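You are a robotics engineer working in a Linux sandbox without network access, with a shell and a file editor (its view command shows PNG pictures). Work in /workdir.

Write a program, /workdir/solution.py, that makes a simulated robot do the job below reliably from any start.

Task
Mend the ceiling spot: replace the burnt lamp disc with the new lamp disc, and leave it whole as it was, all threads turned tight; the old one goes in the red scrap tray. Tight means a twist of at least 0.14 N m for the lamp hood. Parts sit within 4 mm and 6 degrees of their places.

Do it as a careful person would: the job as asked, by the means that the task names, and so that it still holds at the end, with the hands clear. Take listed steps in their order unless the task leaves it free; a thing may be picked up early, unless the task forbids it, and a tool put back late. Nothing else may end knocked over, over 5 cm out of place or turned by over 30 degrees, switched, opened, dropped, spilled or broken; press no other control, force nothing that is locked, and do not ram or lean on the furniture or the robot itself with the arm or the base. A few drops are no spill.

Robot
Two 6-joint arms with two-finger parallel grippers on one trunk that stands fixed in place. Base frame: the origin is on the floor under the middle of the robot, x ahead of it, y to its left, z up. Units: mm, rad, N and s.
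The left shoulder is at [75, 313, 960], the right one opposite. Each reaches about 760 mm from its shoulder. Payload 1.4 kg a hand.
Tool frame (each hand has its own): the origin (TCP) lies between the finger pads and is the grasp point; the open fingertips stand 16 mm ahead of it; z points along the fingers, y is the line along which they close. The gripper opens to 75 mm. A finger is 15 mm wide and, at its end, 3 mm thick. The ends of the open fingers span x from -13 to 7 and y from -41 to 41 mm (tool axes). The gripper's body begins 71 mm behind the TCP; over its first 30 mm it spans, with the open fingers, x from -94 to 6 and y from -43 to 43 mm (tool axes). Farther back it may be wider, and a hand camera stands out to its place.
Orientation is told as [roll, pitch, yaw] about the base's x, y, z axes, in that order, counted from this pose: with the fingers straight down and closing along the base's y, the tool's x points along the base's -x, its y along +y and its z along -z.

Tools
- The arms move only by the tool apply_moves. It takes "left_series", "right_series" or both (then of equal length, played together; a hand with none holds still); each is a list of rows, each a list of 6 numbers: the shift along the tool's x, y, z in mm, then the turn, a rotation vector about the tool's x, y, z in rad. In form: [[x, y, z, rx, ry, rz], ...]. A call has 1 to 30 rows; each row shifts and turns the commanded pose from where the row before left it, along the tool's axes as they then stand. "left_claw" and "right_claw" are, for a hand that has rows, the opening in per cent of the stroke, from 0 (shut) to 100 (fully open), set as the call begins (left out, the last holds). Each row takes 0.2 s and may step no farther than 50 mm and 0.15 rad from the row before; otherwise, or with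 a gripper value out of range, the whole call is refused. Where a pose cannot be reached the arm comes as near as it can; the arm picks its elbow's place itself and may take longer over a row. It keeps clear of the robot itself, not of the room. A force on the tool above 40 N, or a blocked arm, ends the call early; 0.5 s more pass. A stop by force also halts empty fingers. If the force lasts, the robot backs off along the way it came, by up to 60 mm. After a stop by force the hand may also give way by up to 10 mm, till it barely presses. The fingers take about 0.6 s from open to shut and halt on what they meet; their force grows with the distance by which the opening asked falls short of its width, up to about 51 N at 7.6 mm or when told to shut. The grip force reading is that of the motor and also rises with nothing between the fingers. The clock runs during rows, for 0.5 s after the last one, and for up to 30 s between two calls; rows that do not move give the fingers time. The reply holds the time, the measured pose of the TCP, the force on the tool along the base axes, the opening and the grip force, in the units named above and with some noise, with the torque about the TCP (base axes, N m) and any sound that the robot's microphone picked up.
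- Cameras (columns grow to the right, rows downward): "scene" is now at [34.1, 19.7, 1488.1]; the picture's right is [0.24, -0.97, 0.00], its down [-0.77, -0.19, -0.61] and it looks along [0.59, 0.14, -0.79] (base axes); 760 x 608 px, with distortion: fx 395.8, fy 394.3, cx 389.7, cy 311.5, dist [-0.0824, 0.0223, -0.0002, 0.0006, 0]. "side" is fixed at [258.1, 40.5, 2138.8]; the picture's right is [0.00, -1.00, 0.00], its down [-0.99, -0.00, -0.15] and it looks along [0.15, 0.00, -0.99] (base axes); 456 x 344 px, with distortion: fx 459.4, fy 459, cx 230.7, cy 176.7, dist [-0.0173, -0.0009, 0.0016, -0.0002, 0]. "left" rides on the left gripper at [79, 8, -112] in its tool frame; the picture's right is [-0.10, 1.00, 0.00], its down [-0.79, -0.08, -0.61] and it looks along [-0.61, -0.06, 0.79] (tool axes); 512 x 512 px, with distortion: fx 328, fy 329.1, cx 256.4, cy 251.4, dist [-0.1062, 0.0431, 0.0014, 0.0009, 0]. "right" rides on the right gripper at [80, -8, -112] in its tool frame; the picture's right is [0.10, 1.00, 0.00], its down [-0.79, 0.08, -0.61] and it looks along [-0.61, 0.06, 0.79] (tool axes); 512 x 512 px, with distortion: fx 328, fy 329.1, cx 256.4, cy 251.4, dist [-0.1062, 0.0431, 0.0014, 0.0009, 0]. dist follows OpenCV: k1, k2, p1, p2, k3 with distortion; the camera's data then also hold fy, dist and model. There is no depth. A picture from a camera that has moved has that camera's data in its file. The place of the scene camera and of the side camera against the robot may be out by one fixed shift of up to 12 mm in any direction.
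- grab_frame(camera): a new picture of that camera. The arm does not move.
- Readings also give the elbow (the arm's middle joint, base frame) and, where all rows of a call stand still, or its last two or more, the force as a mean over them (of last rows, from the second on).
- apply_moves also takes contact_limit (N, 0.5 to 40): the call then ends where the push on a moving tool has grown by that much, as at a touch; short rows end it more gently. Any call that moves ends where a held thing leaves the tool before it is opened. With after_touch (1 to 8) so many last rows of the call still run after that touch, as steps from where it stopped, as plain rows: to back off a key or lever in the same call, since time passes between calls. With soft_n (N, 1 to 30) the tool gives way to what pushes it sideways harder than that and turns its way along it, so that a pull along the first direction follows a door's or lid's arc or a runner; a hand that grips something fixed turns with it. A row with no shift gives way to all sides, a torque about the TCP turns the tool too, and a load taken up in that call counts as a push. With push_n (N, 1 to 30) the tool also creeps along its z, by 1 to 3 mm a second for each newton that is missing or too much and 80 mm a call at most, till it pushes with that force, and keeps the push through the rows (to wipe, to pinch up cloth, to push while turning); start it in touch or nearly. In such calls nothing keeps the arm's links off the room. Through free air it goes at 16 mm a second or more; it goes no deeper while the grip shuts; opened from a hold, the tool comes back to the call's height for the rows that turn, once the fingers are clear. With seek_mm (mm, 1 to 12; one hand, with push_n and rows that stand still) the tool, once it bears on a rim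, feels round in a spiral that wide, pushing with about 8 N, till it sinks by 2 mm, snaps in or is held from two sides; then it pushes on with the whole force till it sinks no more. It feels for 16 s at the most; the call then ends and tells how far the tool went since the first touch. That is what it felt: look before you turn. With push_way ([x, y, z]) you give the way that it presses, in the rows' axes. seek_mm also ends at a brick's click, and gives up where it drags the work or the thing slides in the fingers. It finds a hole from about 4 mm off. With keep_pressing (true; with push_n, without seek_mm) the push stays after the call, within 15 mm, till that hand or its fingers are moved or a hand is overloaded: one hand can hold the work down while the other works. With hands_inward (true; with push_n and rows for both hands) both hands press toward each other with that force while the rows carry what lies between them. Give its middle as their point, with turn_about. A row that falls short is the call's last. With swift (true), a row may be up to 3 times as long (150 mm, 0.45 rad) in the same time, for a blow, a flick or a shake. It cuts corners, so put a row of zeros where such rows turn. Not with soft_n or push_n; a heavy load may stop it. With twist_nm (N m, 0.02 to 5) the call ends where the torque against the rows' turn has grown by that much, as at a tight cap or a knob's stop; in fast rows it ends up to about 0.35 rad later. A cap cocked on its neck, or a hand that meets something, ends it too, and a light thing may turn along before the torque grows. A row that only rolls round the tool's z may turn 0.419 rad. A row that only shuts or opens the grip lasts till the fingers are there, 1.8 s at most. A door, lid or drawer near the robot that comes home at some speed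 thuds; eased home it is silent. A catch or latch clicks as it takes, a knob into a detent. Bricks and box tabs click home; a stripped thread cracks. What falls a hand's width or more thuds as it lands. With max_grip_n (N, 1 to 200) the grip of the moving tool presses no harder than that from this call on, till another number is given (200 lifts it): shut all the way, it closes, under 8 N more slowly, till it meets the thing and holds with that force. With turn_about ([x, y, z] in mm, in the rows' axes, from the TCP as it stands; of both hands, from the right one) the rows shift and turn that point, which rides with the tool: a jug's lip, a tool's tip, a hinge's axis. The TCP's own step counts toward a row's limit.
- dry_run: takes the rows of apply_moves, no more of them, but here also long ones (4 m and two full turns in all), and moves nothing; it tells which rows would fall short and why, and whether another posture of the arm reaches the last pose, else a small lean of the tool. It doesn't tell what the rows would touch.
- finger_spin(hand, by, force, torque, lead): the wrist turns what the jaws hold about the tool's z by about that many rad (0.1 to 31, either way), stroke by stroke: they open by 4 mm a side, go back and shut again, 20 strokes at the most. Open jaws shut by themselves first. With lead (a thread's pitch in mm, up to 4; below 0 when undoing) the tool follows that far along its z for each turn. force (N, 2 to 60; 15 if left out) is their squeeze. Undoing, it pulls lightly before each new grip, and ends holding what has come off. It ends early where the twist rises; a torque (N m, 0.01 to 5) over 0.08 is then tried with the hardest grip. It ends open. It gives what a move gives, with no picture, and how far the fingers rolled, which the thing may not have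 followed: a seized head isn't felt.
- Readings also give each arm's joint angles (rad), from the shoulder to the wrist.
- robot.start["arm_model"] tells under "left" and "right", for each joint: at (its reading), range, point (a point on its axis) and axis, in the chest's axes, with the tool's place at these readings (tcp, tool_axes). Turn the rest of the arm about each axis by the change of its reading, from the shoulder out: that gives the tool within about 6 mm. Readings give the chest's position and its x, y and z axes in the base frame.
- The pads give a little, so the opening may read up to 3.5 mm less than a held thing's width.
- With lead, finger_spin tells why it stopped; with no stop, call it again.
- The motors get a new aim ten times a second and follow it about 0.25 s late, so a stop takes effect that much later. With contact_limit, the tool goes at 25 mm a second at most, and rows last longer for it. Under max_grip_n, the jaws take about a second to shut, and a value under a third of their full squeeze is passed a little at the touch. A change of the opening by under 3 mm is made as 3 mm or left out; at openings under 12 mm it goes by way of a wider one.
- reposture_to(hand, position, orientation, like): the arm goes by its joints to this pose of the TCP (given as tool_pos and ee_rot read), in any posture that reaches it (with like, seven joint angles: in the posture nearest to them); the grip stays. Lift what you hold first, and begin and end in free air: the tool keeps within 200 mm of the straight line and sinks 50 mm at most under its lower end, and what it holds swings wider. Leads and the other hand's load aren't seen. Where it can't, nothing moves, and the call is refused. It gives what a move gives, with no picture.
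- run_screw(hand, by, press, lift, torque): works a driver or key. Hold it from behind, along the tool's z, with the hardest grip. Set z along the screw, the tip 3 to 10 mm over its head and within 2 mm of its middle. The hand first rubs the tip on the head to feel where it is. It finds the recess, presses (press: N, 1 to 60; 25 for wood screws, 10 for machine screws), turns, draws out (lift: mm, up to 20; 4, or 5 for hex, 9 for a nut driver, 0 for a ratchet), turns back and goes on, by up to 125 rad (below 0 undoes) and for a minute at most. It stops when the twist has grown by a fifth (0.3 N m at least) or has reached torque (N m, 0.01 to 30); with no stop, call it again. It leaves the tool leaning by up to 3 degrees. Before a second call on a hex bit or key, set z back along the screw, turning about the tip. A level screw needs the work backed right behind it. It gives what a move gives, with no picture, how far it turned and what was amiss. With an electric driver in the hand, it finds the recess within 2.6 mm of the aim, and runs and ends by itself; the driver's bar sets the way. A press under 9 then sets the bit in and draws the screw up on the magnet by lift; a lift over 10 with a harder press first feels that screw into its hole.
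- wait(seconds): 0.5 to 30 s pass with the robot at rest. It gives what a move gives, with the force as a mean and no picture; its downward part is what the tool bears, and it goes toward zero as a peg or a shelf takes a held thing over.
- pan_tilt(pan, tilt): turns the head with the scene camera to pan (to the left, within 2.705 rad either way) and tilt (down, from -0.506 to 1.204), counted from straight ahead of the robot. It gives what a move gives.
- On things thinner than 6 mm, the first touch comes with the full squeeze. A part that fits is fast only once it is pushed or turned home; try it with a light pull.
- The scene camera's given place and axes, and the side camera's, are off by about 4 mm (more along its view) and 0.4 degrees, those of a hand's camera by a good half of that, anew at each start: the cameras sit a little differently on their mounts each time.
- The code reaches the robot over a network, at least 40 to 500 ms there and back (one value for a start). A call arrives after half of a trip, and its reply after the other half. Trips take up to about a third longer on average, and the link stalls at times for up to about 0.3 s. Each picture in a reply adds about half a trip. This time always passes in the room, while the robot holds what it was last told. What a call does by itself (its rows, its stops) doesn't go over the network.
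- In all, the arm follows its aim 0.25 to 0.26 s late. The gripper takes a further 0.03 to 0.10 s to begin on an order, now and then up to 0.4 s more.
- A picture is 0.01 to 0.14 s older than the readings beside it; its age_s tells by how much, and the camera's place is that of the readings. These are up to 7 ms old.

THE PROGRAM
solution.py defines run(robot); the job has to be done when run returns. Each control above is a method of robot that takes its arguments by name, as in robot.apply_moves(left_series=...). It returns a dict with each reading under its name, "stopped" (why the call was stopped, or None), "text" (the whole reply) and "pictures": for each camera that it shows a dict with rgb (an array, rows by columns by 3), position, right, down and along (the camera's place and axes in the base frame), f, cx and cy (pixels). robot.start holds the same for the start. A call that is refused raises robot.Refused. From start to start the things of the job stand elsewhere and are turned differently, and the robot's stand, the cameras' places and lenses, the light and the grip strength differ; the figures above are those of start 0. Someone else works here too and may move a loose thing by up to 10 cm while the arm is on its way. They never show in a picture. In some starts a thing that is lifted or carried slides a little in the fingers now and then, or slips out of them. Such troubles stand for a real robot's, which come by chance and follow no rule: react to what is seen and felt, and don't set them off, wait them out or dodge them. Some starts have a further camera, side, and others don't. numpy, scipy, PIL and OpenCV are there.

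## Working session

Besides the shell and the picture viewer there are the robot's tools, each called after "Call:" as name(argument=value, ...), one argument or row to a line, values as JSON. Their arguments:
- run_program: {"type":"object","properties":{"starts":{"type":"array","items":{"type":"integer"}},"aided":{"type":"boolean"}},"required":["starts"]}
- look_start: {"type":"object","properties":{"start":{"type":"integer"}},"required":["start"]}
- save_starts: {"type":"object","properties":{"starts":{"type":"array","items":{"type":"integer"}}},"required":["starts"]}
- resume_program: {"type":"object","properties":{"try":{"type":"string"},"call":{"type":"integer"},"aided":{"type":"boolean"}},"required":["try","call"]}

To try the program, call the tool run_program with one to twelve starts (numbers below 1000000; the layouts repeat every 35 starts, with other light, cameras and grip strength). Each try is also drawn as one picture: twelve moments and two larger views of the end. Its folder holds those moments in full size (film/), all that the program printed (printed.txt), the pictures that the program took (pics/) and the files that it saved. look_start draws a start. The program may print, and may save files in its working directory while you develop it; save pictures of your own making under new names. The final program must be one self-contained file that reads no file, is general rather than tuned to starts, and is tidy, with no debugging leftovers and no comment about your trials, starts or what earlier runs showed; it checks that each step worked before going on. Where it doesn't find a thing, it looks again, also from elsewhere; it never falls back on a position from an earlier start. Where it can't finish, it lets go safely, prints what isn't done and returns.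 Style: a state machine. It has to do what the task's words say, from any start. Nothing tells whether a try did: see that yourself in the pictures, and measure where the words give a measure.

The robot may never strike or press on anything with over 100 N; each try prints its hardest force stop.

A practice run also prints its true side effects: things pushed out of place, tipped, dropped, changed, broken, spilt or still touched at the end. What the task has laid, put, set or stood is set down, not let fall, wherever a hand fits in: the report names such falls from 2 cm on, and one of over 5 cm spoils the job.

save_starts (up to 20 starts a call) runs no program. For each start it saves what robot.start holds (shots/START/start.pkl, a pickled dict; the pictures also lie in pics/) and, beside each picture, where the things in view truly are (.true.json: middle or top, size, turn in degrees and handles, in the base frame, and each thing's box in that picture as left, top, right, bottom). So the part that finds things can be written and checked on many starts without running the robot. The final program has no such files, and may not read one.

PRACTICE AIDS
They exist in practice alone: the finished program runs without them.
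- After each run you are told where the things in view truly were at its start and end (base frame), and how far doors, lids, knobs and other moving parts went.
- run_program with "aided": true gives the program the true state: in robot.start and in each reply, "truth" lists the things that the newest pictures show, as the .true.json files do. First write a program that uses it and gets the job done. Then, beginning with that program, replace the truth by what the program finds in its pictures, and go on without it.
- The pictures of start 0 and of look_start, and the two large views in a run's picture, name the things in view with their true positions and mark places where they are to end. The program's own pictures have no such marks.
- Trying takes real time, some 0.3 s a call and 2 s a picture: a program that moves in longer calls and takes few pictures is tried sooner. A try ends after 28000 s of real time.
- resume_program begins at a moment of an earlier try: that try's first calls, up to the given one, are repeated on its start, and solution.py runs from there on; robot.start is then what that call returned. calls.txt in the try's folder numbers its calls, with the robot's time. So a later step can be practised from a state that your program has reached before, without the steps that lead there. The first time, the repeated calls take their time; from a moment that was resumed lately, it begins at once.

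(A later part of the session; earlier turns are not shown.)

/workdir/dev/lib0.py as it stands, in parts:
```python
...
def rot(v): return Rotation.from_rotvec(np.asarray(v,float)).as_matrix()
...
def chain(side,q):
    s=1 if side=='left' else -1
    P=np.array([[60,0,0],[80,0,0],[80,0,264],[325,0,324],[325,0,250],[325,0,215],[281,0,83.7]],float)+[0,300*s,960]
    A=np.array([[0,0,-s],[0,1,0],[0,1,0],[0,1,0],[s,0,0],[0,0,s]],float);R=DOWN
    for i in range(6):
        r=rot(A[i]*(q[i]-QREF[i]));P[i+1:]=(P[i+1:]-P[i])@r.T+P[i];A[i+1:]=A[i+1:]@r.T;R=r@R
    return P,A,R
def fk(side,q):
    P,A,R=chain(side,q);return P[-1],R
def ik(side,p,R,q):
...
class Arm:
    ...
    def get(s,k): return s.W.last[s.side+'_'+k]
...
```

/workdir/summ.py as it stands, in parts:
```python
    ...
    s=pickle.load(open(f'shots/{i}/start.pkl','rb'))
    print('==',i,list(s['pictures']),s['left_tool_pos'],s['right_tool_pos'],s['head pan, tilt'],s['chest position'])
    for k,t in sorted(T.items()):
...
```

View /workdir/pics/m.png

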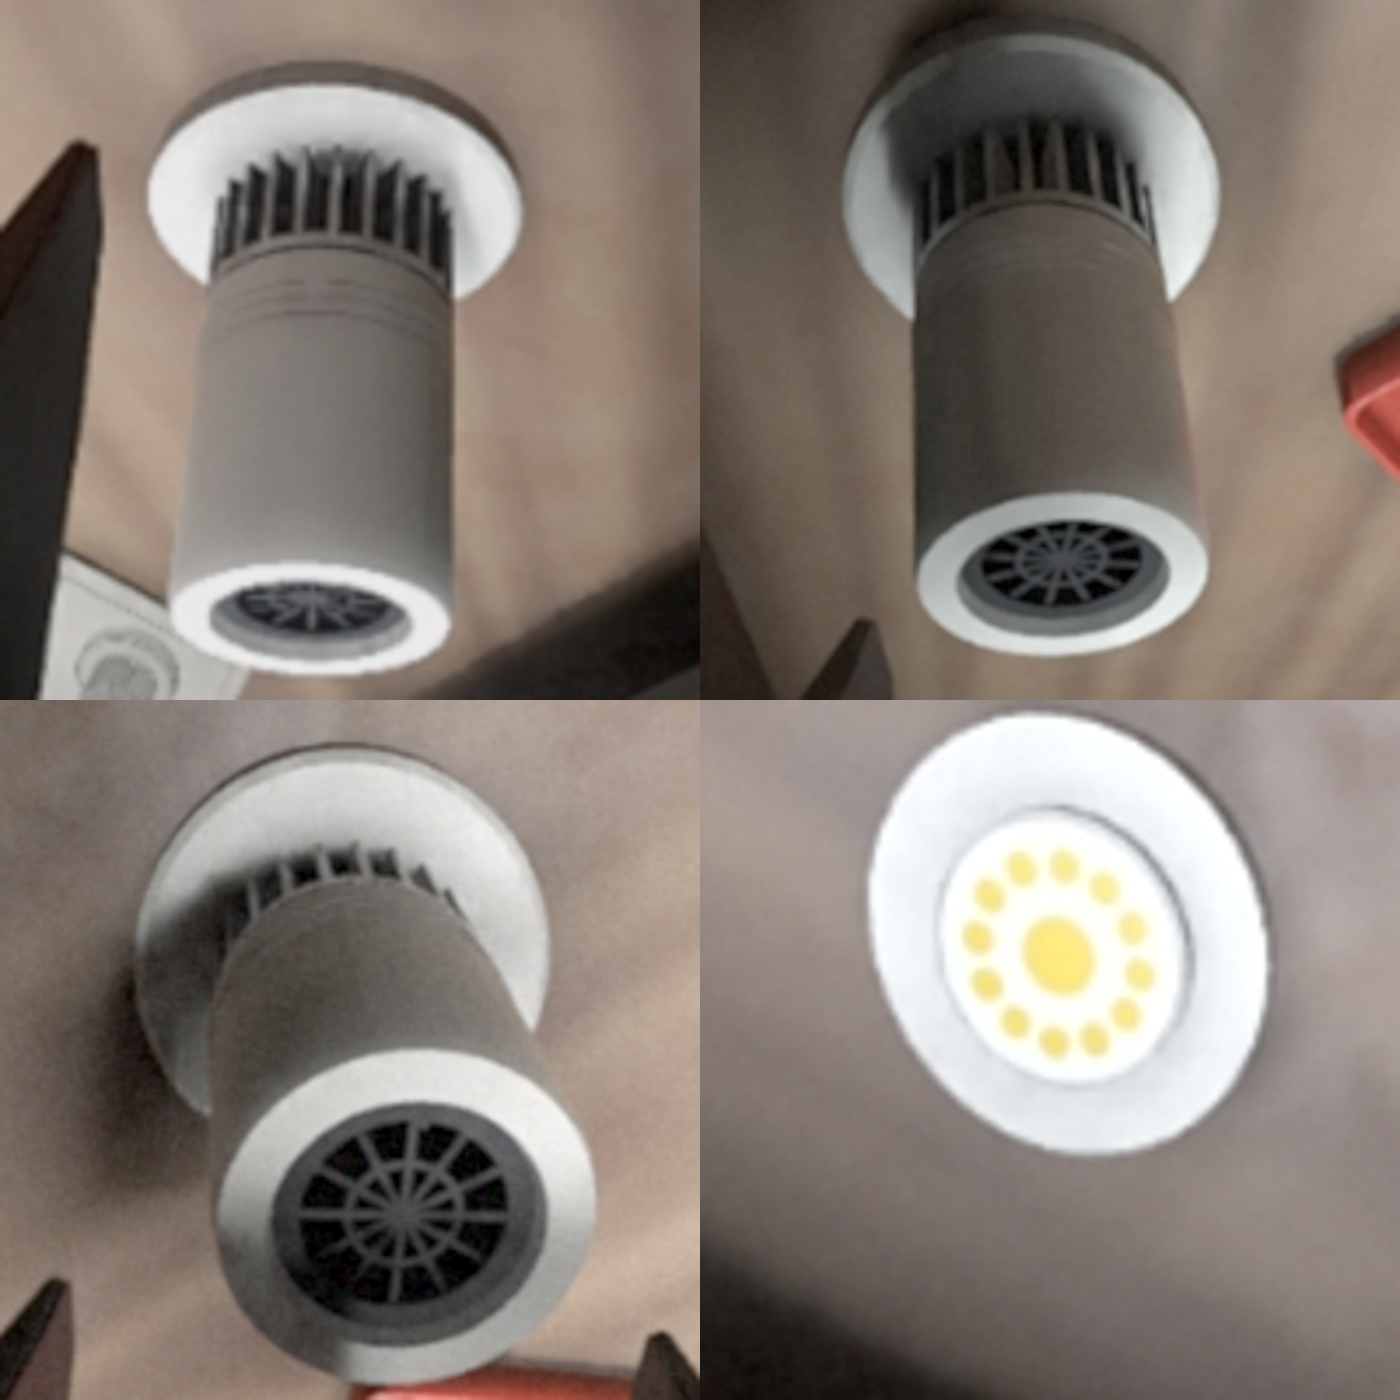

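```bash
cd /workdir/dev; cat > vis0.py <<'E'
import cv2
from lib0 import *
def unit(v): return v/np.linalg.norm(v,axis=-1,keepdims=True)
def frame_of(a):
    e=unit(np.cross(a,[1.,0,0] if abs(a[0])<.9 else [0,1.,0]));return e,np.cross(a,e)
class View:
    def __init__(s,pic,mask=None):
        s.rgb=np.asarray(pic['rgb']);s.pos=np.array(pic['position'],float)
        u,_,vt=np.linalg.svd(np.array([pic['right'],pic['down'],pic['along']],float));s.M=u@vt
        s.f=np.array([pic['f'],pic.get('fy',pic['f'])]);s.c=np.array([pic['cx'],pic['cy']]);s.dist=np.array(pic.get('dist',np.zeros(5)),float)
        s.h,s.w=s.rgb.shape[:2]
        im=s.rgb.astype(np.float32)
        ch=np.dstack([im@np.float32([.1,.35,.55]),1.5*(im[...,0]-im[...,2])])
        fine=cv2.GaussianBlur(ch,(0,0),.8)
        s.level=cv2.GaussianBlur(ch[...,0],(0,0),2.5)+14
        band=fine-.8*cv2.GaussianBlur(ch,(0,0),3.)
        gx=cv2.Sobel(band,cv2.CV_32F,1,0,ksize=3)/8;gy=cv2.Sobel(band,cv2.CV_32F,0,1,ksize=3)/8
        s.grad=np.dstack([gx,gy])
        s.free=np.ones((s.h,s.w),np.uint8) if mask is None else mask.copy()
        s.free[:3]=s.free[-3:]=0;s.free[:,:3]=s.free[:,-3:]=0
    def px(s,X):
        Y=(X-s.pos)@s.M.T;z=np.maximum(Y[...,2],1e-3);x=Y[...,0]/z;y=Y[...,1]/z
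        r=np.minimum(x*x+y*y,2.5);k1,k2,p1,p2,k3=s.dist;d=1+r*(k1+r*(k2+r*k3))
        return np.stack([x*d+2*p1*x*y+p2*(r+2*x*x),y*d+p1*(r+2*y*y)+2*p2*x*y],-1)*s.f+s.c
    def ray(s,uv):
        K=np.array([[s.f[0],0,s.c[0]],[0,s.f[1],s.c[1]],[0,0,1]])
        n=cv2.undistortPoints(np.asarray(uv,float).reshape(-1,1,2),K,s.dist).reshape(-1,2)
        return unit(np.c_[n,np.ones(len(n))]@s.M).reshape(np.shape(uv)[:-1]+(3,))
    def at(s,img,uv,interp=cv2.INTER_LINEAR):
        sh=uv.shape[:-1];m=uv.reshape(-1,2).astype(np.float32);n=len(m);w=min(n,4096);pad=-n%w
        m=np.r_[m,np.zeros((pad,2),np.float32)].reshape(-1,w,2)
        o=cv2.remap(img,m,None,interp);return o.reshape((-1,)+img.shape[2:])[:n].reshape(sh+img.shape[2:])
    def edge(s,uv,n,sign,interp=cv2.INTER_LINEAR):
        g=s.at(s.grad,uv,interp)
        lum=g[...,0]*n[...,0]+g[...,2]*n[...,1];col=g[...,1]*n[...,0]+g[...,3]*n[...,1]
        return np.where(sign==0,np.hypot(lum,col),np.hypot(np.maximum(-sign*lum,0),col*(-sign*lum>-.3*np.abs(col))))
def hidden(X,eye,solids):
    """X, eye in the body's frame"""
    d=eye-X;hid=np.zeros(len(X),bool);dd=np.maximum((d[:,:2]**2).sum(1),1e-9);dz=np.where(np.abs(d[:,2])<1e-6,1e-6,d[:,2])
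    for r,z0,z1 in solids:
        ta,tb=(z0-X[:,2])/dz,(z1-X[:,2])/dz
        t0=np.maximum(np.minimum(ta,tb),0);t1=np.minimum(np.maximum(ta,tb),1)
        t=np.clip(-(X[:,:2]*d[:,:2]).sum(1)/dd,t0,t1)
        hid|=(t1>t0)&(np.linalg.norm(X[:,:2]+t[:,None]*d[:,:2],axis=1)<r)
    return hid
def outline(v,shape,o,a,gap=3.):
    """visible edge points: place, image normal, sign, edge number"""
    e1,e2=frame_of(a);B=np.array([e1,e2,a]);eye=B@(v.pos-o)
    sc=v.f[0]/np.linalg.norm(eye);P=[];T=[];S=[];I=[];az=np.arctan2(eye[1],eye[0]);D=np.hypot(*eye[:2])
    for i,(r,h,sign,part) in enumerate(shape['rims']):
        n=int(np.clip(2*np.pi*r*sc/gap,20,110));ph=np.arange(n)*2*np.pi/n+az
        near=np.cos(ph-az)*D>r
        ph=ph[near if part=='near' else ~near if part=='far' else np.ones(n,bool)]
        c,s_=np.cos(ph),np.sin(ph)
        P.append(np.c_[r*c,r*s_,0*c+h]);T.append(np.c_[-s_,c,0*c]);S+= [sign]*len(ph);I+=[i]*len(ph)
    for i,(r,z0,z1,sign) in enumerate(shape['walls']):
        if D<r*1.15: continue
        for side in(-1,1):
            ph=az+side*np.arccos(r/D);n=int(np.clip((z1-z0)*sc*(D/np.linalg.norm(eye))/gap,2,40));z=np.linspace(z0,z1,n)
            P.append(np.c_[0*z+r*np.cos(ph),0*z+r*np.sin(ph),z]);T.append(np.tile([0,0,side],(n,1)));S+=[sign]*n;I+=[len(shape['rims'])+i]*n
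    P=np.concatenate(P);T=np.concatenate(T);keep=~hidden(P,eye,shape['solids'])
    X=o+P[keep]@B;uv=v.px(X);t=v.px(X+.1*T[keep]@B)-uv
    t/=np.maximum(np.linalg.norm(t,axis=1,keepdims=True),1e-9)
    return X,uv,np.c_[-t[:,1],t[:,0]],np.array(S)[keep],np.array(I)[keep]
def sweep(v,shape,o,a,reach,step=1.5):
    X,uv,n,S,I=outline(v,shape,o,a,5.)
    g=np.arange(-reach,reach+.1,step);sh=np.stack(np.meshgrid(g,g),-1).reshape(-1,1,2)
    U=uv+sh;e=v.edge(U,n,S)/np.maximum(v.at(v.level,U),14);ok=v.at(v.free,U,cv2.INTER_NEAREST)
    sc=np.where(ok,e/(e+.05),.2).mean(1);k=sc.argmax()
    mid=X.mean(0);d=np.linalg.norm(mid-v.pos)
    return sc[k],o+v.pos+v.ray(v.px(mid)+sh[k,0])*d-mid
def measure(v,shape,o,a,W):
    X,uv,n,S,I=outline(v,shape,o,a);ok=v.at(v.free,uv,cv2.INTER_NEAREST)>0
    X,uv,n,S,I=X[ok],uv[ok],n[ok],S[ok],I[ok]
    if len(X)<10: return None
    t=np.arange(-W-1,W+1.01,.5);U=uv[:,None]+t[:,None]*n[:,None];tg=np.c_[-n[:,1],n[:,0]][:,None]
    e=sum(v.edge(U+k*tg,n[:,None],S[:,None],cv2.INTER_CUBIC) for k in(-1,0,1))/3/v.at(v.level,uv)[:,None]
    pk=(e[:,1:-1]>=e[:,:-2])&(e[:,1:-1]>e[:,2:]);q=e[:,1:-1]/(e[:,1:-1]+.04)*pk*np.exp(-.5*(t[1:-1]/W)**2)
    k=q.argmax(1)+1;i=np.arange(len(k));l,m,r=e[i,k-1],e[i,k],e[i,k+1]
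    d=t[k]+.25*np.clip((l-r)/np.minimum(l-2*m+r,-1e-9),-1,1);w=np.where(q.max(1)>0,m*m/(m*m+.025**2),0)
    G=np.stack([((v.px(X+.1*b)-uv)*n).sum(1)/.1 for b in np.eye(3)],1)
    return X,uv,n,d,w,G,I
def refine(v,shape,o,a,sp=20.,sa=.1,widths=(6,4,3,2,1.5,1.5)):
    o0,a0=o.copy(),a.copy()
    for W in widths:
        m=measure(v,shape,o,a,W)
        if m is None: return o,a,0,None
        X,uv,n,d,w,G,I=m;e1,e2=frame_of(a)
        J=np.c_[G,(G*np.cross(e1,X-o)).sum(1),(G*np.cross(e2,X-o)).sum(1)]
        tw=np.cross(a,a0);x0=np.r_[o0-o,tw@e1,tw@e2];Pr=np.diag([sp**-2]*3+[sa**-2]*2);x=np.zeros(5)
        for c in (W,W/2,W/3,max(W/4,.4)):
            k=w/(1+((d-J@x)/c)**2)**2/1.5**2;H=J.T@(J*k[:,None]);x=np.linalg.solve(H+Pr,J.T@(k*d)+Pr@x0)
        o=o+x[:3];a=rot(x[3]*e1+x[4]*e2)@a
    return o,a,float((w*(np.abs(d-J@x)<.8)).mean()),H
def draw(v,items,zoom=3,size=260):
    uv=np.concatenate([outline(v,s,o,a)[1] for s,o,a in items]);c=(uv.min(0)+uv.max(0))/2
    A=np.array([[zoom,0,size*zoom/2-zoom*c[0]],[0,zoom,size*zoom/2-zoom*c[1]]])
    im=cv2.warpAffine((255*(v.rgb/255.)**.65).astype(np.uint8),A,(int(size*zoom),int(size*zoom)),flags=cv2.INTER_CUBIC)
    for p in uv*zoom+A[:,2]: cv2.circle(im,(int(round(p[0])),int(round(p[1]))),1,(0,255,0),-1)
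    return im
def sheet(ims,cols,fn):
    h,w=ims[0].shape[:2];M=np.zeros((h*((len(ims)+cols-1)//cols),w*cols,3),np.uint8)
    for k,im in enumerate(ims):M[k//cols*h:k//cols*h+h,k%cols*w:k%cols*w+w]=im
    cv2.imwrite(fn,M[...,::-1])
SPOT=dict(rims=[(45,8,1,'all'),(29,110,1,'all'),(20.5,113,-1,'all'),(45,0,0,'near'),(29,40,0,'near')],walls=[(29,45,106,0)],solids=[(29.6,8.5,109.),(44,0.5,7.5)])
SPOT['solids']=[(28.8,8.5,109.),(44.5,0.5,7.5)]
E
cat > a2.py <<'E'
from vis0 import *
log=pickle.load(open('../runs/007_start2/log.pkl','rb'));ims=[]
for e in [e for e in log if e['pic']][::3][:12]:
    v=View(e['pic']);o=np.array([437,-9,740.]);a=np.array([0,0,1.]);t=time.time()
    c=[sweep(v,SPOT,o+k*unit(o-v.pos),a,45) for k in(-12,0,12)];sc,o1=max(c,key=lambda x:x[0])
    o2,a2,q,H=refine(v,SPOT,o1,a);print(round(sc,2),o2-o,a2,round(q,2),round(time.time()-t,2))
    ims.append(draw(v,[(SPOT,o2,a2)],2,230))
sheet(ims,4,'../pics/m.png')
E
python3 a2.py
```

```text
0.44 [1.847 3.846 4.761] [-0.015 -0.018  1.   ] 0.67 0.2
0.51 [2.307 5.29  4.393] [-0.012 -0.018  1.   ] 0.7 0.14
0.56 [5.143 6.523 3.316] [-0.012 -0.029  0.999] 0.65 0.13
0.49 [2.892 5.162 4.873] [-0.013 -0.014  1.   ] 0.65 0.15
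0.55 [0.801 6.203 3.57 ] [ 0.012 -0.042  0.999] 0.72 0.14
0.47 [0.15  4.687 4.249] [ 0.014 -0.036  0.999] 0.66 0.13
0.55 [2.671 4.644 6.23 ] [ 0.003 -0.045  0.999] 0.67 0.14
0.43 [5.513 6.705 2.639] [-0.014 -0.024  1.   ] 0.51 0.14
0.42 [-1.385  5.993  1.527] [ 0.029 -0.042  0.999] 0.61 0.16
0.56 [ 2.389 11.621  4.629] [ 0.004 -0.022  1.   ] 0.67 0.17
0.49 [-5.282 11.068 -2.06 ] [ 0.023 -0.043  0.999] 0.71 0.15
0.49 [-6.814 11.423 -0.021] [ 0.045 -0.039  0.998] 0.69 0.12
```

View /workdir/pics/m.png

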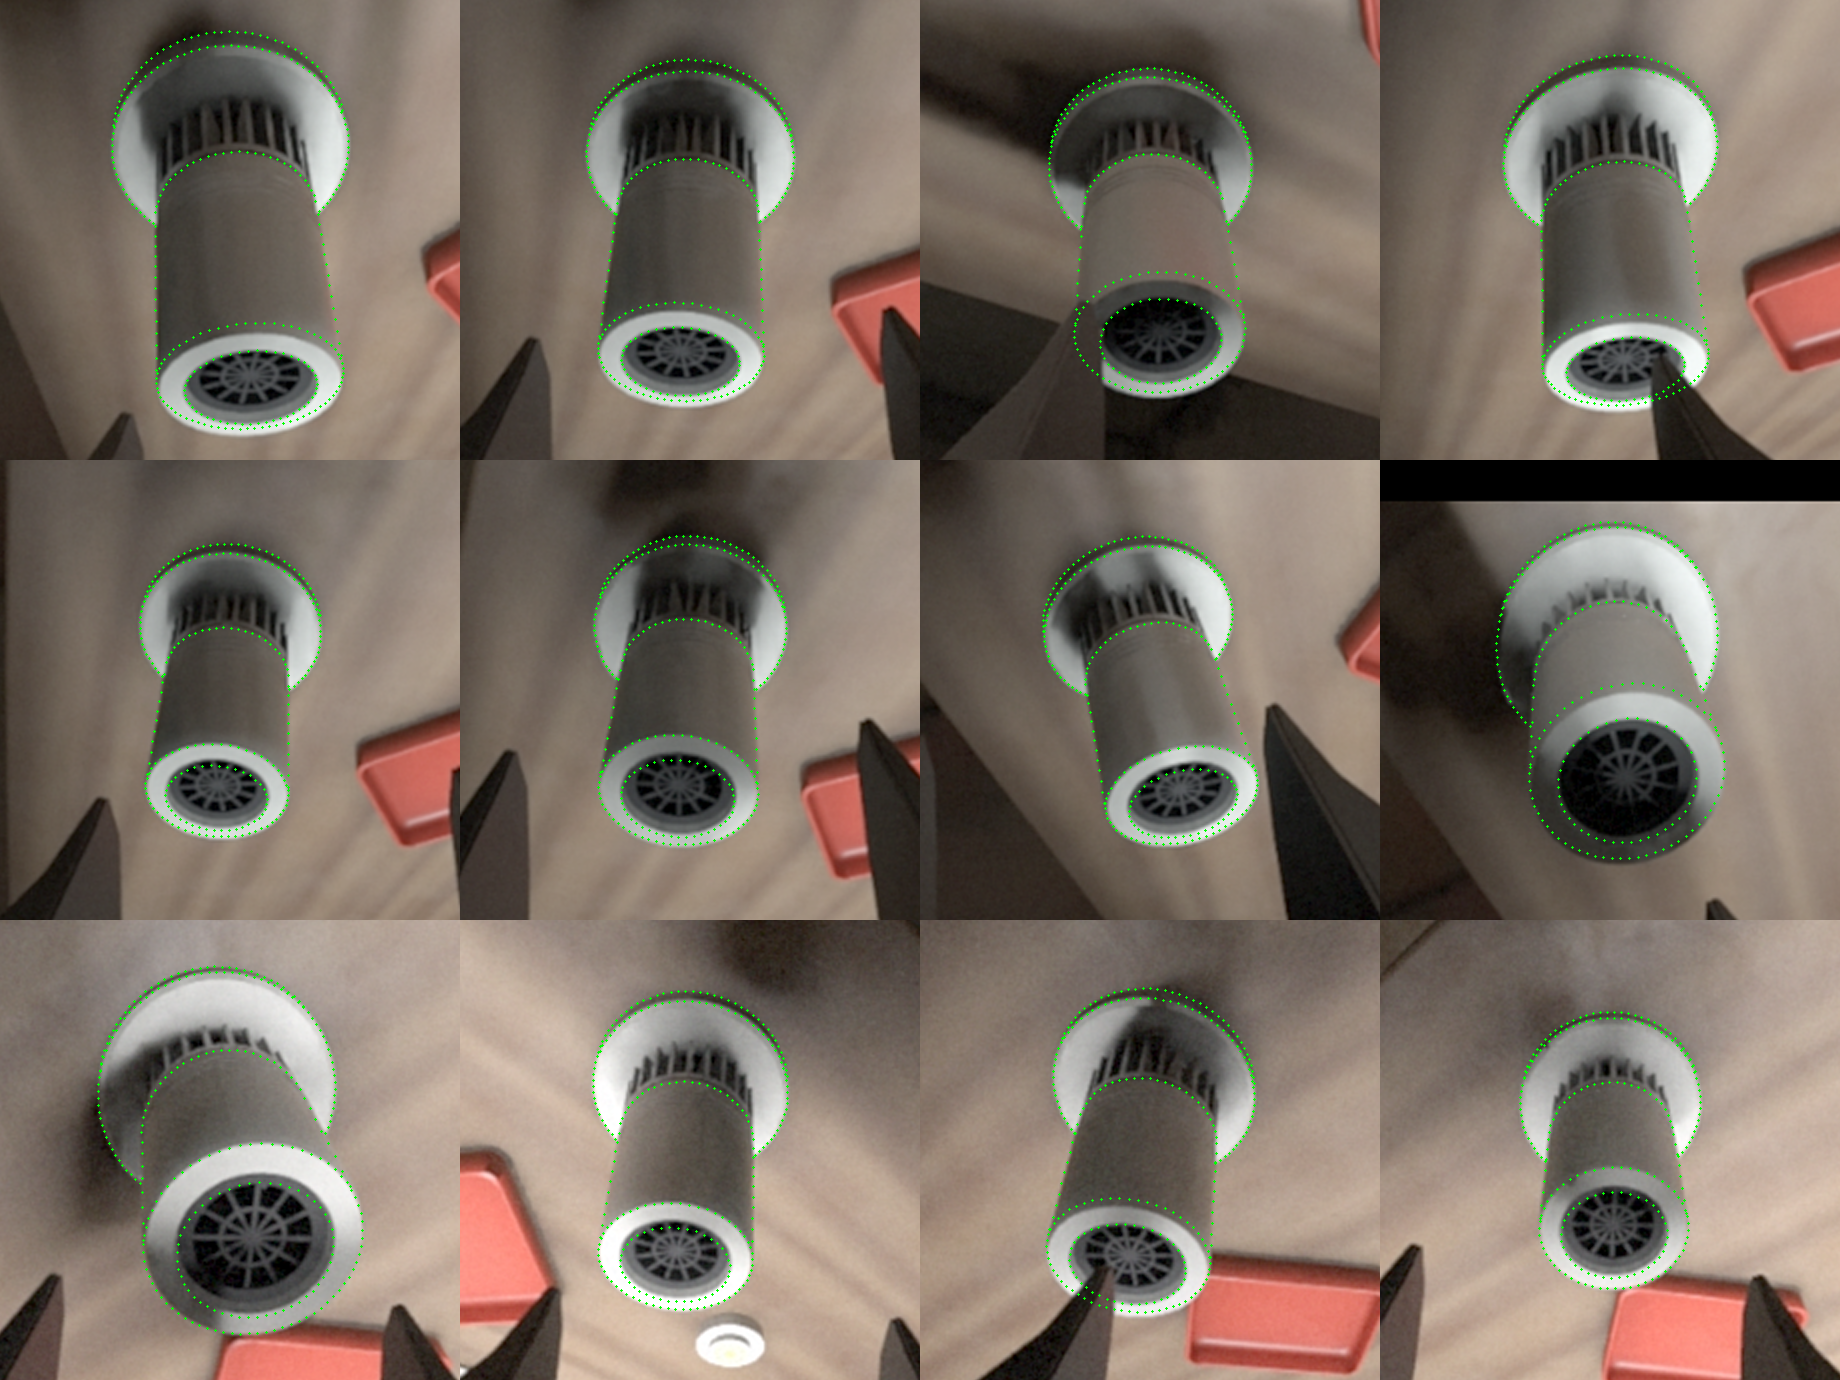

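```bash
cd /workdir/dev; cat >> vis0.py <<'E'
SPOT=dict(rims=[(45,8,1,'all'),(29,113,1,'all'),(20.5,113,-1,'all'),(45,0,0,'near'),(29,40,0,'near')],walls=[(29,45,110,0)],solids=[(28.5,8.5,112.),(44.3,0.5,7.)])
def geo_step(items,shape,fixed=(),W=1.5):
    """items: (view,o,a). joint update of radii/heights"""
    nr=len(shape['rims']);nw=len(shape['walls']);N=2*nr+nw;Hs=np.eye(N)*.5;bs=np.zeros(N)
    for v,o,a in items:
        m=measure(v,shape,o,a,W)
        if m is None: continue
        X,uv,n,d,w,G,I=m;e1,e2=frame_of(a)
        J=np.c_[G,(G*np.cross(e1,X-o)).sum(1),(G*np.cross(e2,X-o)).sum(1)]
        rad=unit((X-o)-np.outer((X-o)@a,a));K=np.zeros((len(X),N));i=np.arange(len(X))
        rim=I<nr;K[i[rim],2*I[rim]]=(G*rad).sum(1)[rim];K[i[rim],2*I[rim]+1]=(G@a)[rim];K[i[~rim],nr+I[~rim]]=(G*rad).sum(1)[~rim]
        k=w/(1+(d/W*1.5)**2)**2;A=J.T@(J*k[:,None])+np.diag([1e-3]*3+[10]*2);Bm=J.T@(K*k[:,None]);Ai=np.linalg.inv(A)
        Hs+=K.T@(K*k[:,None])-Bm.T@Ai@Bm;bs+=K.T@(k*d)-Bm.T@Ai@(J.T@(k*d))
    for f in fixed:Hs[f,f]+=1e9
    x=np.linalg.solve(Hs,bs)
    shape['rims']=[(round(r+x[2*i],2),round(h+x[2*i+1],2),s,p) for i,(r,h,s,p) in enumerate(shape['rims'])]
    shape['walls']=[(round(r+x[2*nr+i],2),a,b,s) for i,(r,a,b,s) in enumerate(shape['walls'])]
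def plain(x): return str(x).replace('np.float64(','(').replace('((','(')
E
cat > a3.py <<'E'
from vis0 import *
D=[]
for s in(1,2,6):
    log=pickle.load(open(f'../runs/007_start{s}/log.pkl','rb'))
    for e in [e for e in log if e['pic']]:
        t=[t for t in e['truth'] if t['name']=='spot lamp base']
        if not t: continue
        o=np.array(t[0]['centre'])-[0,0,29];v=View(e['pic']);a=np.array([0,0,1.])
        sc,o1=max([sweep(v,SPOT,o+k*unit(o-v.pos),a,45) for k in(-12,0,12)],key=lambda x:x[0])
        o2,a2,q,H=refine(v,SPOT,o1,a);D.append(dict(s=s,e=e,v=v,ot=o,o=o2,a=a2,q=q))
print(np.round([d['q'] for d in D],2))
D=[d for d in D if d['q']>.55]
for it in range(4):
    geo_step([(d['v'],d['o'],d['a']) for d in D],SPOT,fixed=(2,3));print([tuple(map(float,r[:2])) for r in SPOT['rims']],SPOT['walls'])
    for d in D: d['o'],d['a'],d['q'],d['H']=refine(d['v'],SPOT,d['o'],d['a'],widths=(2,1.5,1.5))
print(np.round([d['q'] for d in D],2))
for d in D:
    d['M']=d['v'].M;d['pos']=d['v'].pos;del d['v'];d['e']['pic']=None
pickle.dump(D,open('fits.pkl','wb'))
E
python3 a3.py
cat > a4.py <<'E'
from vis0 import *
from scipy.optimize import least_squares
D=pickle.load(open('fits.pkl','rb'))
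MASS=[(1,1.5,.5),(2,1.,.5),(3,.4,.5),(5,.9,.3)]
def grav(side,q):
    P,A,R=chain(side,q);tau=np.zeros(6)
    for l,m,f in MASS:
        c=P[l]+f*(P[l+1]-P[l]) if l<5 else P[5]+R[:,2]*20
        tau[:l+1]+=(np.cross(c-P[:l+1],[0,0,-9.81*m])*A[:l+1]).sum(1)/1000
    return tau
for s in(1,2,6):
  for side in('left','right'):
    E=[d for d in D if d['s']==s and d['e']['side']==side and d['q']>.6]
    if len(E)<8: continue
    for d in E:
        e=d['e'];d['qm']=ik(side,e['p'],e['R'],e['q'])[0];d['g']=grav(side,d['qm'])
        d['ol']=e['R'].T@(d['o']-e['p']);d['al']=e['R'].T@d['a']
    def res(x,mode):
        out=[]
        for d in E:
            p,R=fk(side,d['qm']+x[:6]+(x[15:21]*d['g'] if mode else 0))
            Rc=rot(x[9:12]);cam=np.array([79,0,-112.])
            ol=Rc@(d['ol']-cam)+cam+x[6:9];a=R@Rc@d['al'];o=p+R@ol+a*60
            out+=list(o-d['ot']-[0,0,60]-x[12:15])+list(a[:2]*100)
        return np.r_[out,x[:6]/.03*.5,x[6:9]/2*.5,x[9:12]/.004*.5,x[12:15]/2*.5,x[15:21]/np.array([.01,.003,.003,.02,.02,.02])*.5]
    r0=res(np.zeros(21),0)[:5*len(E)].reshape(-1,5);print(s,side,len(E),'raw mean',r0.mean(0),'sd',r0.std(0))
    for mode in(0,1):
        r=least_squares(res,np.zeros(21),args=(mode,),loss='soft_l1',x_scale='jac');x=r.x
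        rr=r.fun[:5*len(E)].reshape(-1,5)
        print('  ',mode,'dq',x[:6],'cam',x[6:9],x[9:12],'o',x[12:15],'flex',x[15:21]*1000,'mad',np.median(np.abs(rr),0)*1.48)
print(D[0]['g'])
E
python3 a4.py
```

```text
[0.81 0.66 0.83 0.78 0.85 0.65 0.67 0.59 0.61 0.65 0.51 0.68 0.61 0.67 0.86 0.5  0.8  0.65 0.89 0.88 0.56 0.57 0.58 0.8  0.81 0.77 0.88 0.55 0.68 0.89 0.72 0.88 0.73
 0.82 0.88 0.61 0.81 0.82 0.77 0.89 0.59 0.7  0.74 0.61 0.81 0.66 0.72 0.85 0.67 0.71 0.72 0.73 0.83 0.79 0.63 0.9  0.87 0.53 0.76 0.76 0.79 0.55 0.83 0.56 0.67 0.54
 0.67 0.65 0.57 0.69 0.67 0.85 0.6  0.6  0.79 0.59 0.7  0.75 0.7  0.76 0.69 0.67 0.6  0.73 0.73 0.84 0.85 0.76 0.75 0.68 0.78 0.72 0.85 0.66 0.74 0.55 0.48 0.65 0.64
 0.64 0.87 0.57 0.83 0.63 0.92 0.83 0.59 0.58 0.58 0.55 0.61 0.88 0.59 0.68 0.63 0.63 0.8  0.45 0.58 0.52 0.68 0.37 0.63 0.61 0.44 0.81 0.59 0.67 0.44 0.88 0.37 0.33]
[(45.75, 5.89), (29.0, 113.0), (20.97, 113.14), (45.72, -1.93), (29.63, 39.38)] [(np.float64(29.38), 45, 110, 0)]
[(46.24, 4.48), (29.0, 113.0), (21.27, 113.1), (46.17, -3.44), (30.0, 38.76)] [(np.float64(29.67), 45, 110, 0)]
[(46.42, 3.95), (29.0, 113.0), (21.37, 113.07), (46.3, -4.08), (30.13, 38.53)] [(np.float64(29.78), 45, 110, 0)]
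[(46.46, 3.81), (29.0, 113.0), (21.39, 113.05), (46.3, -4.31), (30.16, 38.48)] [(np.float64(29.81), 45, 110, 0)]
[0.87 0.73 0.84 0.84 0.88 0.76 0.77 0.67 0.77 0.79 0.69 0.67 0.73 0.92 0.81 0.73 0.9  0.89 0.57 0.65 0.91 0.83 0.85 0.78 0.92 0.74 0.92 0.81 0.92 0.86 0.85 0.89 0.89
 0.81 0.83 0.88 0.87 0.88 0.89 0.91 0.82 0.9  0.71 0.84 0.9  0.81 0.79 0.75 0.77 0.89 0.87 0.52 0.92 0.89 0.88 0.84 0.88 0.56 0.88 0.65 0.71 0.74 0.76 0.77 0.85 0.84
 0.9  0.7  0.72 0.86 0.67 0.81 0.81 0.8  0.86 0.78 0.79 0.69 0.75 0.81 0.9  0.89 0.86 0.89 0.69 0.89 0.85 0.92 0.71 0.85 0.58 0.69 0.72 0.71 0.92 0.57 0.89 0.72 0.94
 0.9  0.66 0.57 0.67 0.68 0.87 0.92 0.85 0.66 0.78 0.77 0.79 0.84 0.84 0.84 0.78 0.94 0.84 0.91 0.95]
1 left 19 raw mean [ 3.67  -7.536 -0.607 -1.74   2.606] sd [1.528 1.795 2.285 0.347 0.427]
   0 dq [-0.006  0.     0.009  0.017  0.009 -0.002] cam [ 0.868 -1.219 -6.209] [-0.002  0.003  0.001] o [-4.563  2.064  1.002] flex [0. 0. 0. 0. 0. 0.] mad [1.096 0.709 1.372 0.334 0.374]
   1 dq [-0.007  0.009 -0.004  0.032  0.008  0.003] cam [ 1.292 -1.549 -1.138] [-0.004  0.002  0.001] o [-1.396  0.679  0.516] flex [-0.    -0.481 -2.74  19.519  0.743  0.   ] mad [0.818 0.513 1.199 0.344 0.465]
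1 right 21 raw mean [ 1.682 13.302  2.182 -1.55  -1.605] sd [2.345 1.086 1.593 0.436 0.612]
   0 dq [-0.019 -0.002  0.035 -0.006 -0.002 -0.033] cam [ 2.687 -0.567 -1.811] [-0.002 -0.001 -0.   ] o [-1.307 -1.498 -5.481] flex [0. 0. 0. 0. 0. 0.] mad [0.776 0.542 1.275 0.218 0.258]
   1 dq [-0.019  0.     0.039 -0.009 -0.001 -0.033] cam [ 2.528 -0.644 -2.847] [-0.002  0.001 -0.   ] o [-1.125 -1.243 -5.156] flex [  0.     -0.082  -0.855   0.086 -13.11    0.   ] mad [0.731 0.488 1.253 0.239 0.353]
2 left 18 raw mean [ 5.233 -0.057 -0.006 -1.619 -1.791] sd [1.512 1.315 2.006 0.352 0.309]
   0 dq [-0.011 -0.007  0.026 -0.02  -0.028  0.008] cam [ 0.448 -1.736 -1.349] [-0.004  0.002  0.001] o [ 0.987 -0.933 -2.995] flex [0. 0. 0. 0. 0. 0.] mad [0.768 0.861 0.973 0.184 0.317]
   1 dq [-0.011 -0.01   0.027 -0.016 -0.028  0.009] cam [ 0.694 -1.732 -0.519] [-0.004  0.002  0.001] o [ 1.165 -1.045 -2.008] flex [ 0.     0.356 -1.904 10.235 -0.678  0.   ] mad [0.708 0.831 1.024 0.198 0.309]
2 right 22 raw mean [ 0.671 10.319 -5.652  1.503 -4.93 ] sd [2.334 3.7   2.986 1.099 0.454]
   0 dq [ 0.014 -0.013  0.027  0.004  0.051  0.023] cam [ 1.97   2.273 -7.371] [ 0.001 -0.    -0.001] o [-3.825 -2.831 -0.783] flex [0. 0. 0. 0. 0. 0.] mad [0.583 0.923 0.699 0.223 0.226]
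   1 dq [ 0.013 -0.005  0.029  0.003  0.051  0.021] cam [ 2.198  2.178 -5.557] [ 0.001 -0.001 -0.001] o [-3.09  -2.395 -2.997] flex [ 0.    -0.362 -1.545 11.465  6.273  0.   ] mad [0.584 0.727 0.755 0.19  0.162]
6 left 18 raw mean [ 3.34  -2.726 -4.732  1.134  1.507] sd [3.355 2.943 1.187 0.361 0.49 ]
   0 dq [ 0.008  0.004  0.007 -0.013  0.01  -0.031] cam [ 3.874  0.834 -8.131] [-0.001  0.002  0.   ] o [ 0.399 -0.274 -1.064] flex [0. 0. 0. 0. 0. 0.] mad [1.151 0.666 0.958 0.259 0.274]
   1 dq [ 0.009 -0.002  0.005  0.     0.01  -0.031] cam [ 4.615  0.813 -4.149] [-0.001  0.     0.   ] o [ 1.169 -0.873 -0.498] flex [ 0.     0.728 -3.371 21.495 10.122  0.   ] mad [0.898 0.543 0.953 0.2   0.369]
6 right 15 raw mean [ 1.638 15.801  2.344 -0.834 -5.689] sd [1.966 1.723 2.077 0.553 0.556]
   0 dq [-0.005  0.009  0.007  0.031  0.019 -0.011] cam [ 2.67  -0.222 -3.659] [ 0.003  0.003 -0.   ] o [-2.154 -3.076  0.641] flex [0. 0. 0. 0. 0. 0.] mad [0.824 0.649 1.698 0.483 0.21 ]
   1 dq [-0.004  0.038  0.015  0.033  0.021 -0.009] cam [ 2.469 -0.454 -2.373] [0.003 0.002 0.   ] o [-1.555 -1.828 -1.088] flex [ 0.    -2.14  -3.654  3.628 14.449  0.   ] mad [0.784 1.018 1.561 0.342 0.27 ]
[ 0.     3.563  4.868  0.624 -0.057 -0.   ]
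```

```bash
cd /workdir/dev; cat >> vis0.py <<'E'
SPOT=dict(rims=[(45,7.2,1,'all'),(28.2,113,1,'all'),(20.8,113,-1,'all'),(45,-.5,0,'near'),(29.2,40.5,0,'near')],walls=[(29,45,110,0)],solids=[(27.8,8.5,112.),(44.3,0.5,6.5)])
E
sed -i 's/fixed=(2,3)/fixed=(3,10)/' a3.py; python3 a3.py | grep '^\[('
cat > a4.py <<'E'
from vis0 import *
from scipy.optimize import least_squares
D=pickle.load(open('fits.pkl','rb'))
MASS=[(1,1.5,.5),(2,1.,.5),(3,.4,.5),(5,.9,.3)]
def grav(side,q):
    P,A,R=chain(side,q);tau=np.zeros(6)
    for l,m,f in MASS:
        c=P[l]+f*(P[l+1]-P[l]) if l<5 else P[5]+R[:,2]*20
        tau[:l+1]+=(np.cross(c-P[:l+1],[0,0,-9.81*m])*A[:l+1]).sum(1)/1000
    return tau
for s in(1,2,6):
  for side in('left','right'):
    E=[d for d in D if d['s']==s and d['e']['side']==side and d['q']>.7]
    if len(E)<8: continue
    for k,d in enumerate(E):
        e=d['e'];d['qm']=ik(side,e['p'],e['R'],e['q'])[0];d['g']=grav(side,d['qm'])
        d['ol']=e['R'].T@(d['o']-e['p']);d['al']=e['R'].T@d['a']
    log=pickle.load(open(f'../runs/007_start{s}/log.pkl','rb'))
    for d in E:
        k=[i for i,l in enumerate(log) if l['clock']==d['e']['clock']][0];d['sg']=np.tanh((log[k]['q']-log[k-1]['q'])/.03)
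    def res(x,mode):
        out=[]
        for d in E:
            p,R=fk(side,d['qm']+x[:6]+(x[15:21]*d['g'] if mode&1 else 0)+(x[21:27]*d['sg'] if mode&2 else 0))
            Rc=rot(x[9:12]);cam=np.array([79,0,-112.])
            ol=Rc@(d['ol']-cam)+cam+x[6:9];a=R@Rc@d['al'];o=p+R@ol+a*60
            out+=list(o-d['ot']-[0,0,60]-x[12:15])+list(a[:2]*200)
        return np.r_[out,x[:6]/.03*.5,x[6:9]/2*.5,x[9:12]/.004*.5,x[12:15]/1*.5,x[15:21]/np.array([.01,.003,.003,.02,.02,.02])*.5,x[21:]/.005*.5]
    for mode in(0,1,3):
        r=least_squares(res,np.zeros(27),args=(mode,),loss='soft_l1',x_scale='jac');x=r.x
        rr=r.fun[:5*len(E)].reshape(-1,5);I=lambda z:np.round(z*1000).astype(int)
        print(s,side,len(E),mode,'dq',I(x[:6]),'cam',x[6:9].round(1),I(x[9:12]),'o',x[12:15].round(1),'flex',I(x[15:21]),'bl',(x[21:]*1000).round(1),'sd',rr.std(0).round(2))
E
python3 a4.py
```

```text
[(45.14, 6.93), (28.18, 113.0), (20.8, 113.04), (45.05, -0.86), (29.32, 40.53)] [(np.float64(29.0), 45, 110, 0)]
[(45.17, 6.85), (28.18, 113.0), (20.8, 113.05), (45.02, -1.06), (29.35, 40.55)] [(np.float64(29.0), 45, 110, 0)]
[(45.18, 6.83), (28.18, 113.0), (20.8, 113.05), (44.98, -1.17), (29.36, 40.56)] [(np.float64(29.0), 45, 110, 0)]
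[(45.18, 6.82), (28.18, 113.0), (20.8, 113.05), (44.94, -1.25), (29.36, 40.57)] [(np.float64(29.0), 45, 110, 0)]
1 left 15 0 dq [-1 -2 15 14 10  4] cam [-3.1 -1.5 -0.9] [-3  4  1] o [-5.1  1.5  0.4] flex [0 0 0 0 0 0] bl [0. 0. 0. 0. 0. 0.] sd [0.52 0.89 0.62 0.4  0.48]
1 left 15 1 dq [-3  0 10 21 10  4] cam [-2.6 -1.5  1.5] [-4  4  1] o [-3.8  1.4  0.3] flex [ 0  0 -1 10 -3  0] bl [0. 0. 0. 0. 0. 0.] sd [0.49 0.85 0.58 0.19 0.5 ]
1 left 15 3 dq [-5  9  0 20 10  6] cam [-2.  -1.7  0.4] [-3  2  1] o [-2.6  1.2  0.5] flex [ 0  0  0  5 -3  0] bl [-4.3 -2.2 -0.6 -0.6 -2.6 -2.7] sd [0.53 0.42 0.38 0.21 0.35]
1 right 22 0 dq [-14   0  19   7  -2 -30] cam [-1.2 -0.1  1.9] [-1  0  0] o [-1.4 -2.5 -0.6] flex [0 0 0 0 0 0] bl [0. 0. 0. 0. 0. 0.] sd [0.87 0.68 0.9  0.63 0.47]
1 right 22 1 dq [-14   0  10   6  -1 -30] cam [-1.3 -0.2  1.6] [-1  1  0] o [-1.3 -2.2 -0.6] flex [ 0  0  2  4 -4  0] bl [0. 0. 0. 0. 0. 0.] sd [0.84 0.68 0.9  0.62 0.46]
1 right 22 3 dq [-13   5  -1   8  -1 -30] cam [-0.8 -0.   0.3] [-1  0  0] o [-0.9 -1.3 -0.4] flex [ 0  0  2  5 -7  0] bl [-2.8 -2.  -0.8 -1.3 -1.4 -1.7] sd [0.49 0.36 0.58 0.56 0.36]
2 left 18 0 dq [-11  -6  19 -13 -27   5] cam [-3.2 -1.8  2.1] [-3  2  1] o [ 0.6 -0.5  0.2] flex [0 0 0 0 0 0] bl [0. 0. 0. 0. 0. 0.] sd [0.57 0.81 0.74 0.34 0.38]
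2 left 18 1 dq [-11 -14  38 -10 -27   6] cam [-2.8 -1.8  3.7] [-3  1  1] o [ 0.2 -0.2  0.5] flex [ 0  1 -5 11  8  0] bl [0. 0. 0. 0. 0. 0.] sd [0.55 0.81 0.63 0.31 0.33]
2 left 18 3 dq [-12  -6  17  -7 -28   1] cam [-1.9 -1.9  2.5] [-2 -1  1] o [ 0.8 -0.7  0.6] flex [ 0  1 -2  8  2  0] bl [-3.5 -1.3 -0.8 -1.2 -2.9 -2.3] sd [0.39 0.27 0.43 0.16 0.21]
2 right 19 0 dq [15 -6 13 12 52 26] cam [-0.8  2.2 -2.5] [ 0 -2 -1] o [-4.2 -2.1  0.7] flex [0 0 0 0 0 0] bl [0. 0. 0. 0. 0. 0.] sd [0.82 1.03 0.6  0.33 0.55]
2 right 19 1 dq [14 -3 -1 13 52 21] cam [-0.7  2.1 -1.1] [-1 -2 -1] o [-3.3 -1.9 -0.3] flex [ 0  0  2 18  2  0] bl [0. 0. 0. 0. 0. 0.] sd [0.63 0.84 0.61 0.32 0.36]
2 right 19 3 dq [12  7 -1 15 51 21] cam [-0.6  2.3 -2.4] [-1 -2 -1] o [-2.  -1.3 -0.1] flex [ 0  0 -1 15 -1  0] bl [-2.8 -0.7  1.   0.2 -1.9 -1.2] sd [0.44 0.53 0.42 0.29 0.2 ]
6 left 13 0 dq [ 10   3   6 -10  11 -31] cam [ 0.1  0.7 -2.9] [0 1 0] o [ 0.5 -0.4 -0.1] flex [0 0 0 0 0 0] bl [0. 0. 0. 0. 0. 0.] sd [0.52 0.49 0.86 0.33 0.38]
6 left 13 1 dq [ 10  -6  21  -3  11 -30] cam [ 0.7  0.8 -0.4] [ 0 -1  0] o [ 0.1 -0.   0.2] flex [ 0  1 -4 15 14  0] bl [0. 0. 0. 0. 0. 0.] sd [0.56 0.46 0.7  0.18 0.38]
6 left 13 3 dq [ 10  -5   3  -1  12 -30] cam [ 1.5  0.9 -0.9] [ 0 -1  0] o [ 0.4 -0.3  0.3] flex [ 0  1 -2 12 16  0] bl [-2.5 -2.1 -1.2 -1.  -1.  -1.3] sd [0.42 0.27 0.49 0.19 0.24]
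6 right 15 0 dq [ -7   5  10  34  19 -15] cam [ 0.2 -0.2  2.6] [2 0 0] o [-1.8 -2.4  0.2] flex [0 0 0 0 0 0] bl [0. 0. 0. 0. 0. 0.] sd [0.71 1.35 1.54 0.45 0.46]
6 right 15 1 dq [ -7  28  10  37  19 -13] cam [-0.  -0.3  2.9] [3 0 0] o [-1.  -1.3 -0.2] flex [ 0 -2 -3  7  1  0] bl [0. 0. 0. 0. 0. 0.] sd [0.75 1.29 1.48 0.39 0.41]
6 right 15 3 dq [ -8  37 -10  37  21 -11] cam [ 0.3  0.  -0. ] [ 3 -1  0] o [-0.7 -0.9 -0.2] flex [ 0 -1  0  4 -3  0] bl [-4.5 -2.8 -0.3  0.3 -2.4  0.7] sd [0.37 0.54 1.06 0.37 0.5 ]
```

```bash
cd /workdir/dev; cat > p1_geom.py <<'E'
import itertools

import cv2
import numpy as np

# ---------------------------------------------------------------- geometry

EX, EY, UP = np.eye(3)
DOWN = np.diag([-1.0, 1.0, -1.0])


def unit(v):
    return v / np.maximum(np.linalg.norm(v, axis=-1, keepdims=True), 1e-12)


def rot(v):
    return cv2.Rodrigues(np.array(v, float))[0]


def rotvec(R):
    sine = np.array([R[2, 1] - R[1, 2], R[0, 2] - R[2, 0], R[1, 0] - R[0, 1]]) / 2
    return unit(sine) * np.arctan2(np.linalg.norm(sine), (np.trace(R) - 1) / 2)


def turn_onto(a, b):
    """The smallest turn that takes direction a to direction b, as a rotation vector."""
    c = np.cross(a, b)
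    return unit(c) * np.arctan2(np.linalg.norm(c), a @ b)


def attitude(yaw, lean):
    """Tool axes for a hand that faces yaw, with its fingers leaning forward by lean."""
    return rot(UP * yaw) @ rot(-EY * lean) @ DOWN


def heading(yaw):
    return np.array([np.cos(yaw), np.sin(yaw), 0.0])


def level(v):
    return np.array([v[0], v[1], 0.0])


def span(a, b):
    return float(np.hypot(a[0] - b[0], a[1] - b[1]))


def at_height(p, z):
    return np.array([p[0], p[1], z], float)


# ---------------------------------------------------------------- kinematics

SHOULDER = {"left": np.array([60.0, 300.0, 960.0]), "right": np.array([60.0, -300.0, 960.0])}
JOINT_AXES = np.array([UP, EY, EY, EY, EX, UP])
LINKS = np.array([[20, 0, 0], [0, 0, 264], [-60, 0, 245], [0, 0, 74], [0, 0, 0], [44, 0, 166.3]])
JOINT_LOW = np.array([-1.9, -1.0, 0.62, -1.45, -1.2, -1.95])
JOINT_HIGH = np.array([1.9, 1.95, 2.9, 1.47, 1.2, 1.95])


def chain(side, q):
    """Points on the six joint axes and the TCP, the axes, and the tool's orientation."""
    points, axes, R = [SHOULDER[side]], [], np.eye(3)
    for angle, axis, link in zip(q, JOINT_AXES, LINKS):
        axes.append(R @ axis)
        R = R @ rot(axis * angle)
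        points.append(points[-1] + R @ link)
    return np.array(points), np.array(axes), R


def forward(side, q):
    points, _, R = chain(side, q)
    return points[-1], R


def jacobian(side, q):
    points, axes, _ = chain(side, q)
    return np.vstack([np.cross(axes, points[-1] - points[:-1]).T, axes.T])


def inverse(side, p, R):
    """Joint angles (elbow up) for a tool pose; out of reach gives a straight elbow."""
    wrist = p - R @ LINKS[5] - SHOULDER[side]
    swing = np.arctan2(wrist[1], wrist[0])
    M = rot(-UP * swing) @ R
    pitch = np.arctan2(M[0, 2], M[2, 2]) % (2 * np.pi)
    out = np.hypot(wrist[0], wrist[1]) - LINKS[0, 0] - LINKS[3, 2] * np.sin(pitch)
    up = wrist[2] - LINKS[3, 2] * np.cos(pitch)
    upper, fore = np.linalg.norm(LINKS[1:3], axis=1)
    bend = np.arccos(np.clip((out**2 + up**2 - upper**2 - fore**2) / (2 * upper * fore), -1, 1))
    lift = np.arctan2(out, up) - np.arctan2(fore * np.sin(bend), upper + fore * np.cos(bend))
    elbow = bend + np.arctan2(-LINKS[2, 0], LINKS[2, 2])
    return np.array([swing, lift, elbow, pitch - lift - elbow,
                     -np.arcsin(np.clip(M[1, 2], -1, 1)), np.arctan2(M[1, 0], M[1, 1])])


def margin(side, p, R):
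    """How far (rad) the pose stays inside the joints' usable range."""
    q = inverse(side, p, R)
    return float(min((q - JOINT_LOW).min(), (JOINT_HIGH - q).min()))


E
cat > t1.py <<'E'
from p1_geom import *
import pickle
np.set_printoptions(precision=3,suppress=True,linewidth=170)
for i in range(0,35,4):
    s=pickle.load(open(f'../shots/{i}/start.pkl','rb'))
    for side in('left','right'):
        r,p,y=s[side+'_ee_rot'];R=rot(UP*y)@rot(EY*p)@rot(EX*r)@DOWN;P=np.array(s[side+'_tool_pos'])
        q=inverse(side,P,R);p2,R2=forward(side,q)
        print(i,side,q,np.array(s['arm_model'][side]['at']),np.abs(p2-P).max().round(4),np.abs(R2-R).max().round(5))
for z in (750,835,930):
  print(z,[(round(l,2),max([r for r in range(150,760,5) if margin('left',np.array([60.+r,300,z]),attitude(0,l))>0],default=0)) for l in np.arange(0,.9,.1).tolist()])
E
python3 t1.py | cut -c1-200 | tail -9
```

```text
24 left [-0.387  0.022  1.611  1.507  0.009 -0.38 ] [0.388 0.022 0.    1.611 1.507 1.563 0.381] 0.0 0.0
24 right [0.817 0.392 1.257 1.493 0.004 0.801] [0.818 0.393 0.    1.256 1.495 1.574 0.801] 0.0 0.0
28 left [-0.112  0.009  1.813  1.319 -0.01  -0.107] [0.113 0.011 0.    1.811 1.319 1.582 0.107] 0.0 0.0
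28 right [0.827 0.397 1.34  1.402 0.002 0.808] [0.827 0.397 0.    1.34  1.402 1.573 0.809] 0.0 0.0
32 left [-0.001  0.185  1.617  1.337  0.014  0.006] [ 0.002  0.185  0.     1.617  1.337  1.557 -0.005] 0.0 0.0
32 right [ 0.82   0.385  1.357  1.397 -0.008  0.804] [0.819 0.385 0.    1.358 1.398 1.563 0.803] 0.0 0.0
750 [(0.0, 480), (0.1, 505), (0.2, 530), (0.3, 550), (0.4, 575), (0.5, 600), (0.6, 625), (0.7, 645), (0.8, 665)]
835 [(0.0, 465), (0.1, 490), (0.2, 515), (0.3, 540), (0.4, 565), (0.5, 590), (0.6, 615), (0.7, 640), (0.8, 660)]
930 [(0.0, 420), (0.1, 455), (0.2, 480), (0.3, 505), (0.4, 535), (0.5, 560), (0.6, 585), (0.7, 610), (0.8, 635)]
```

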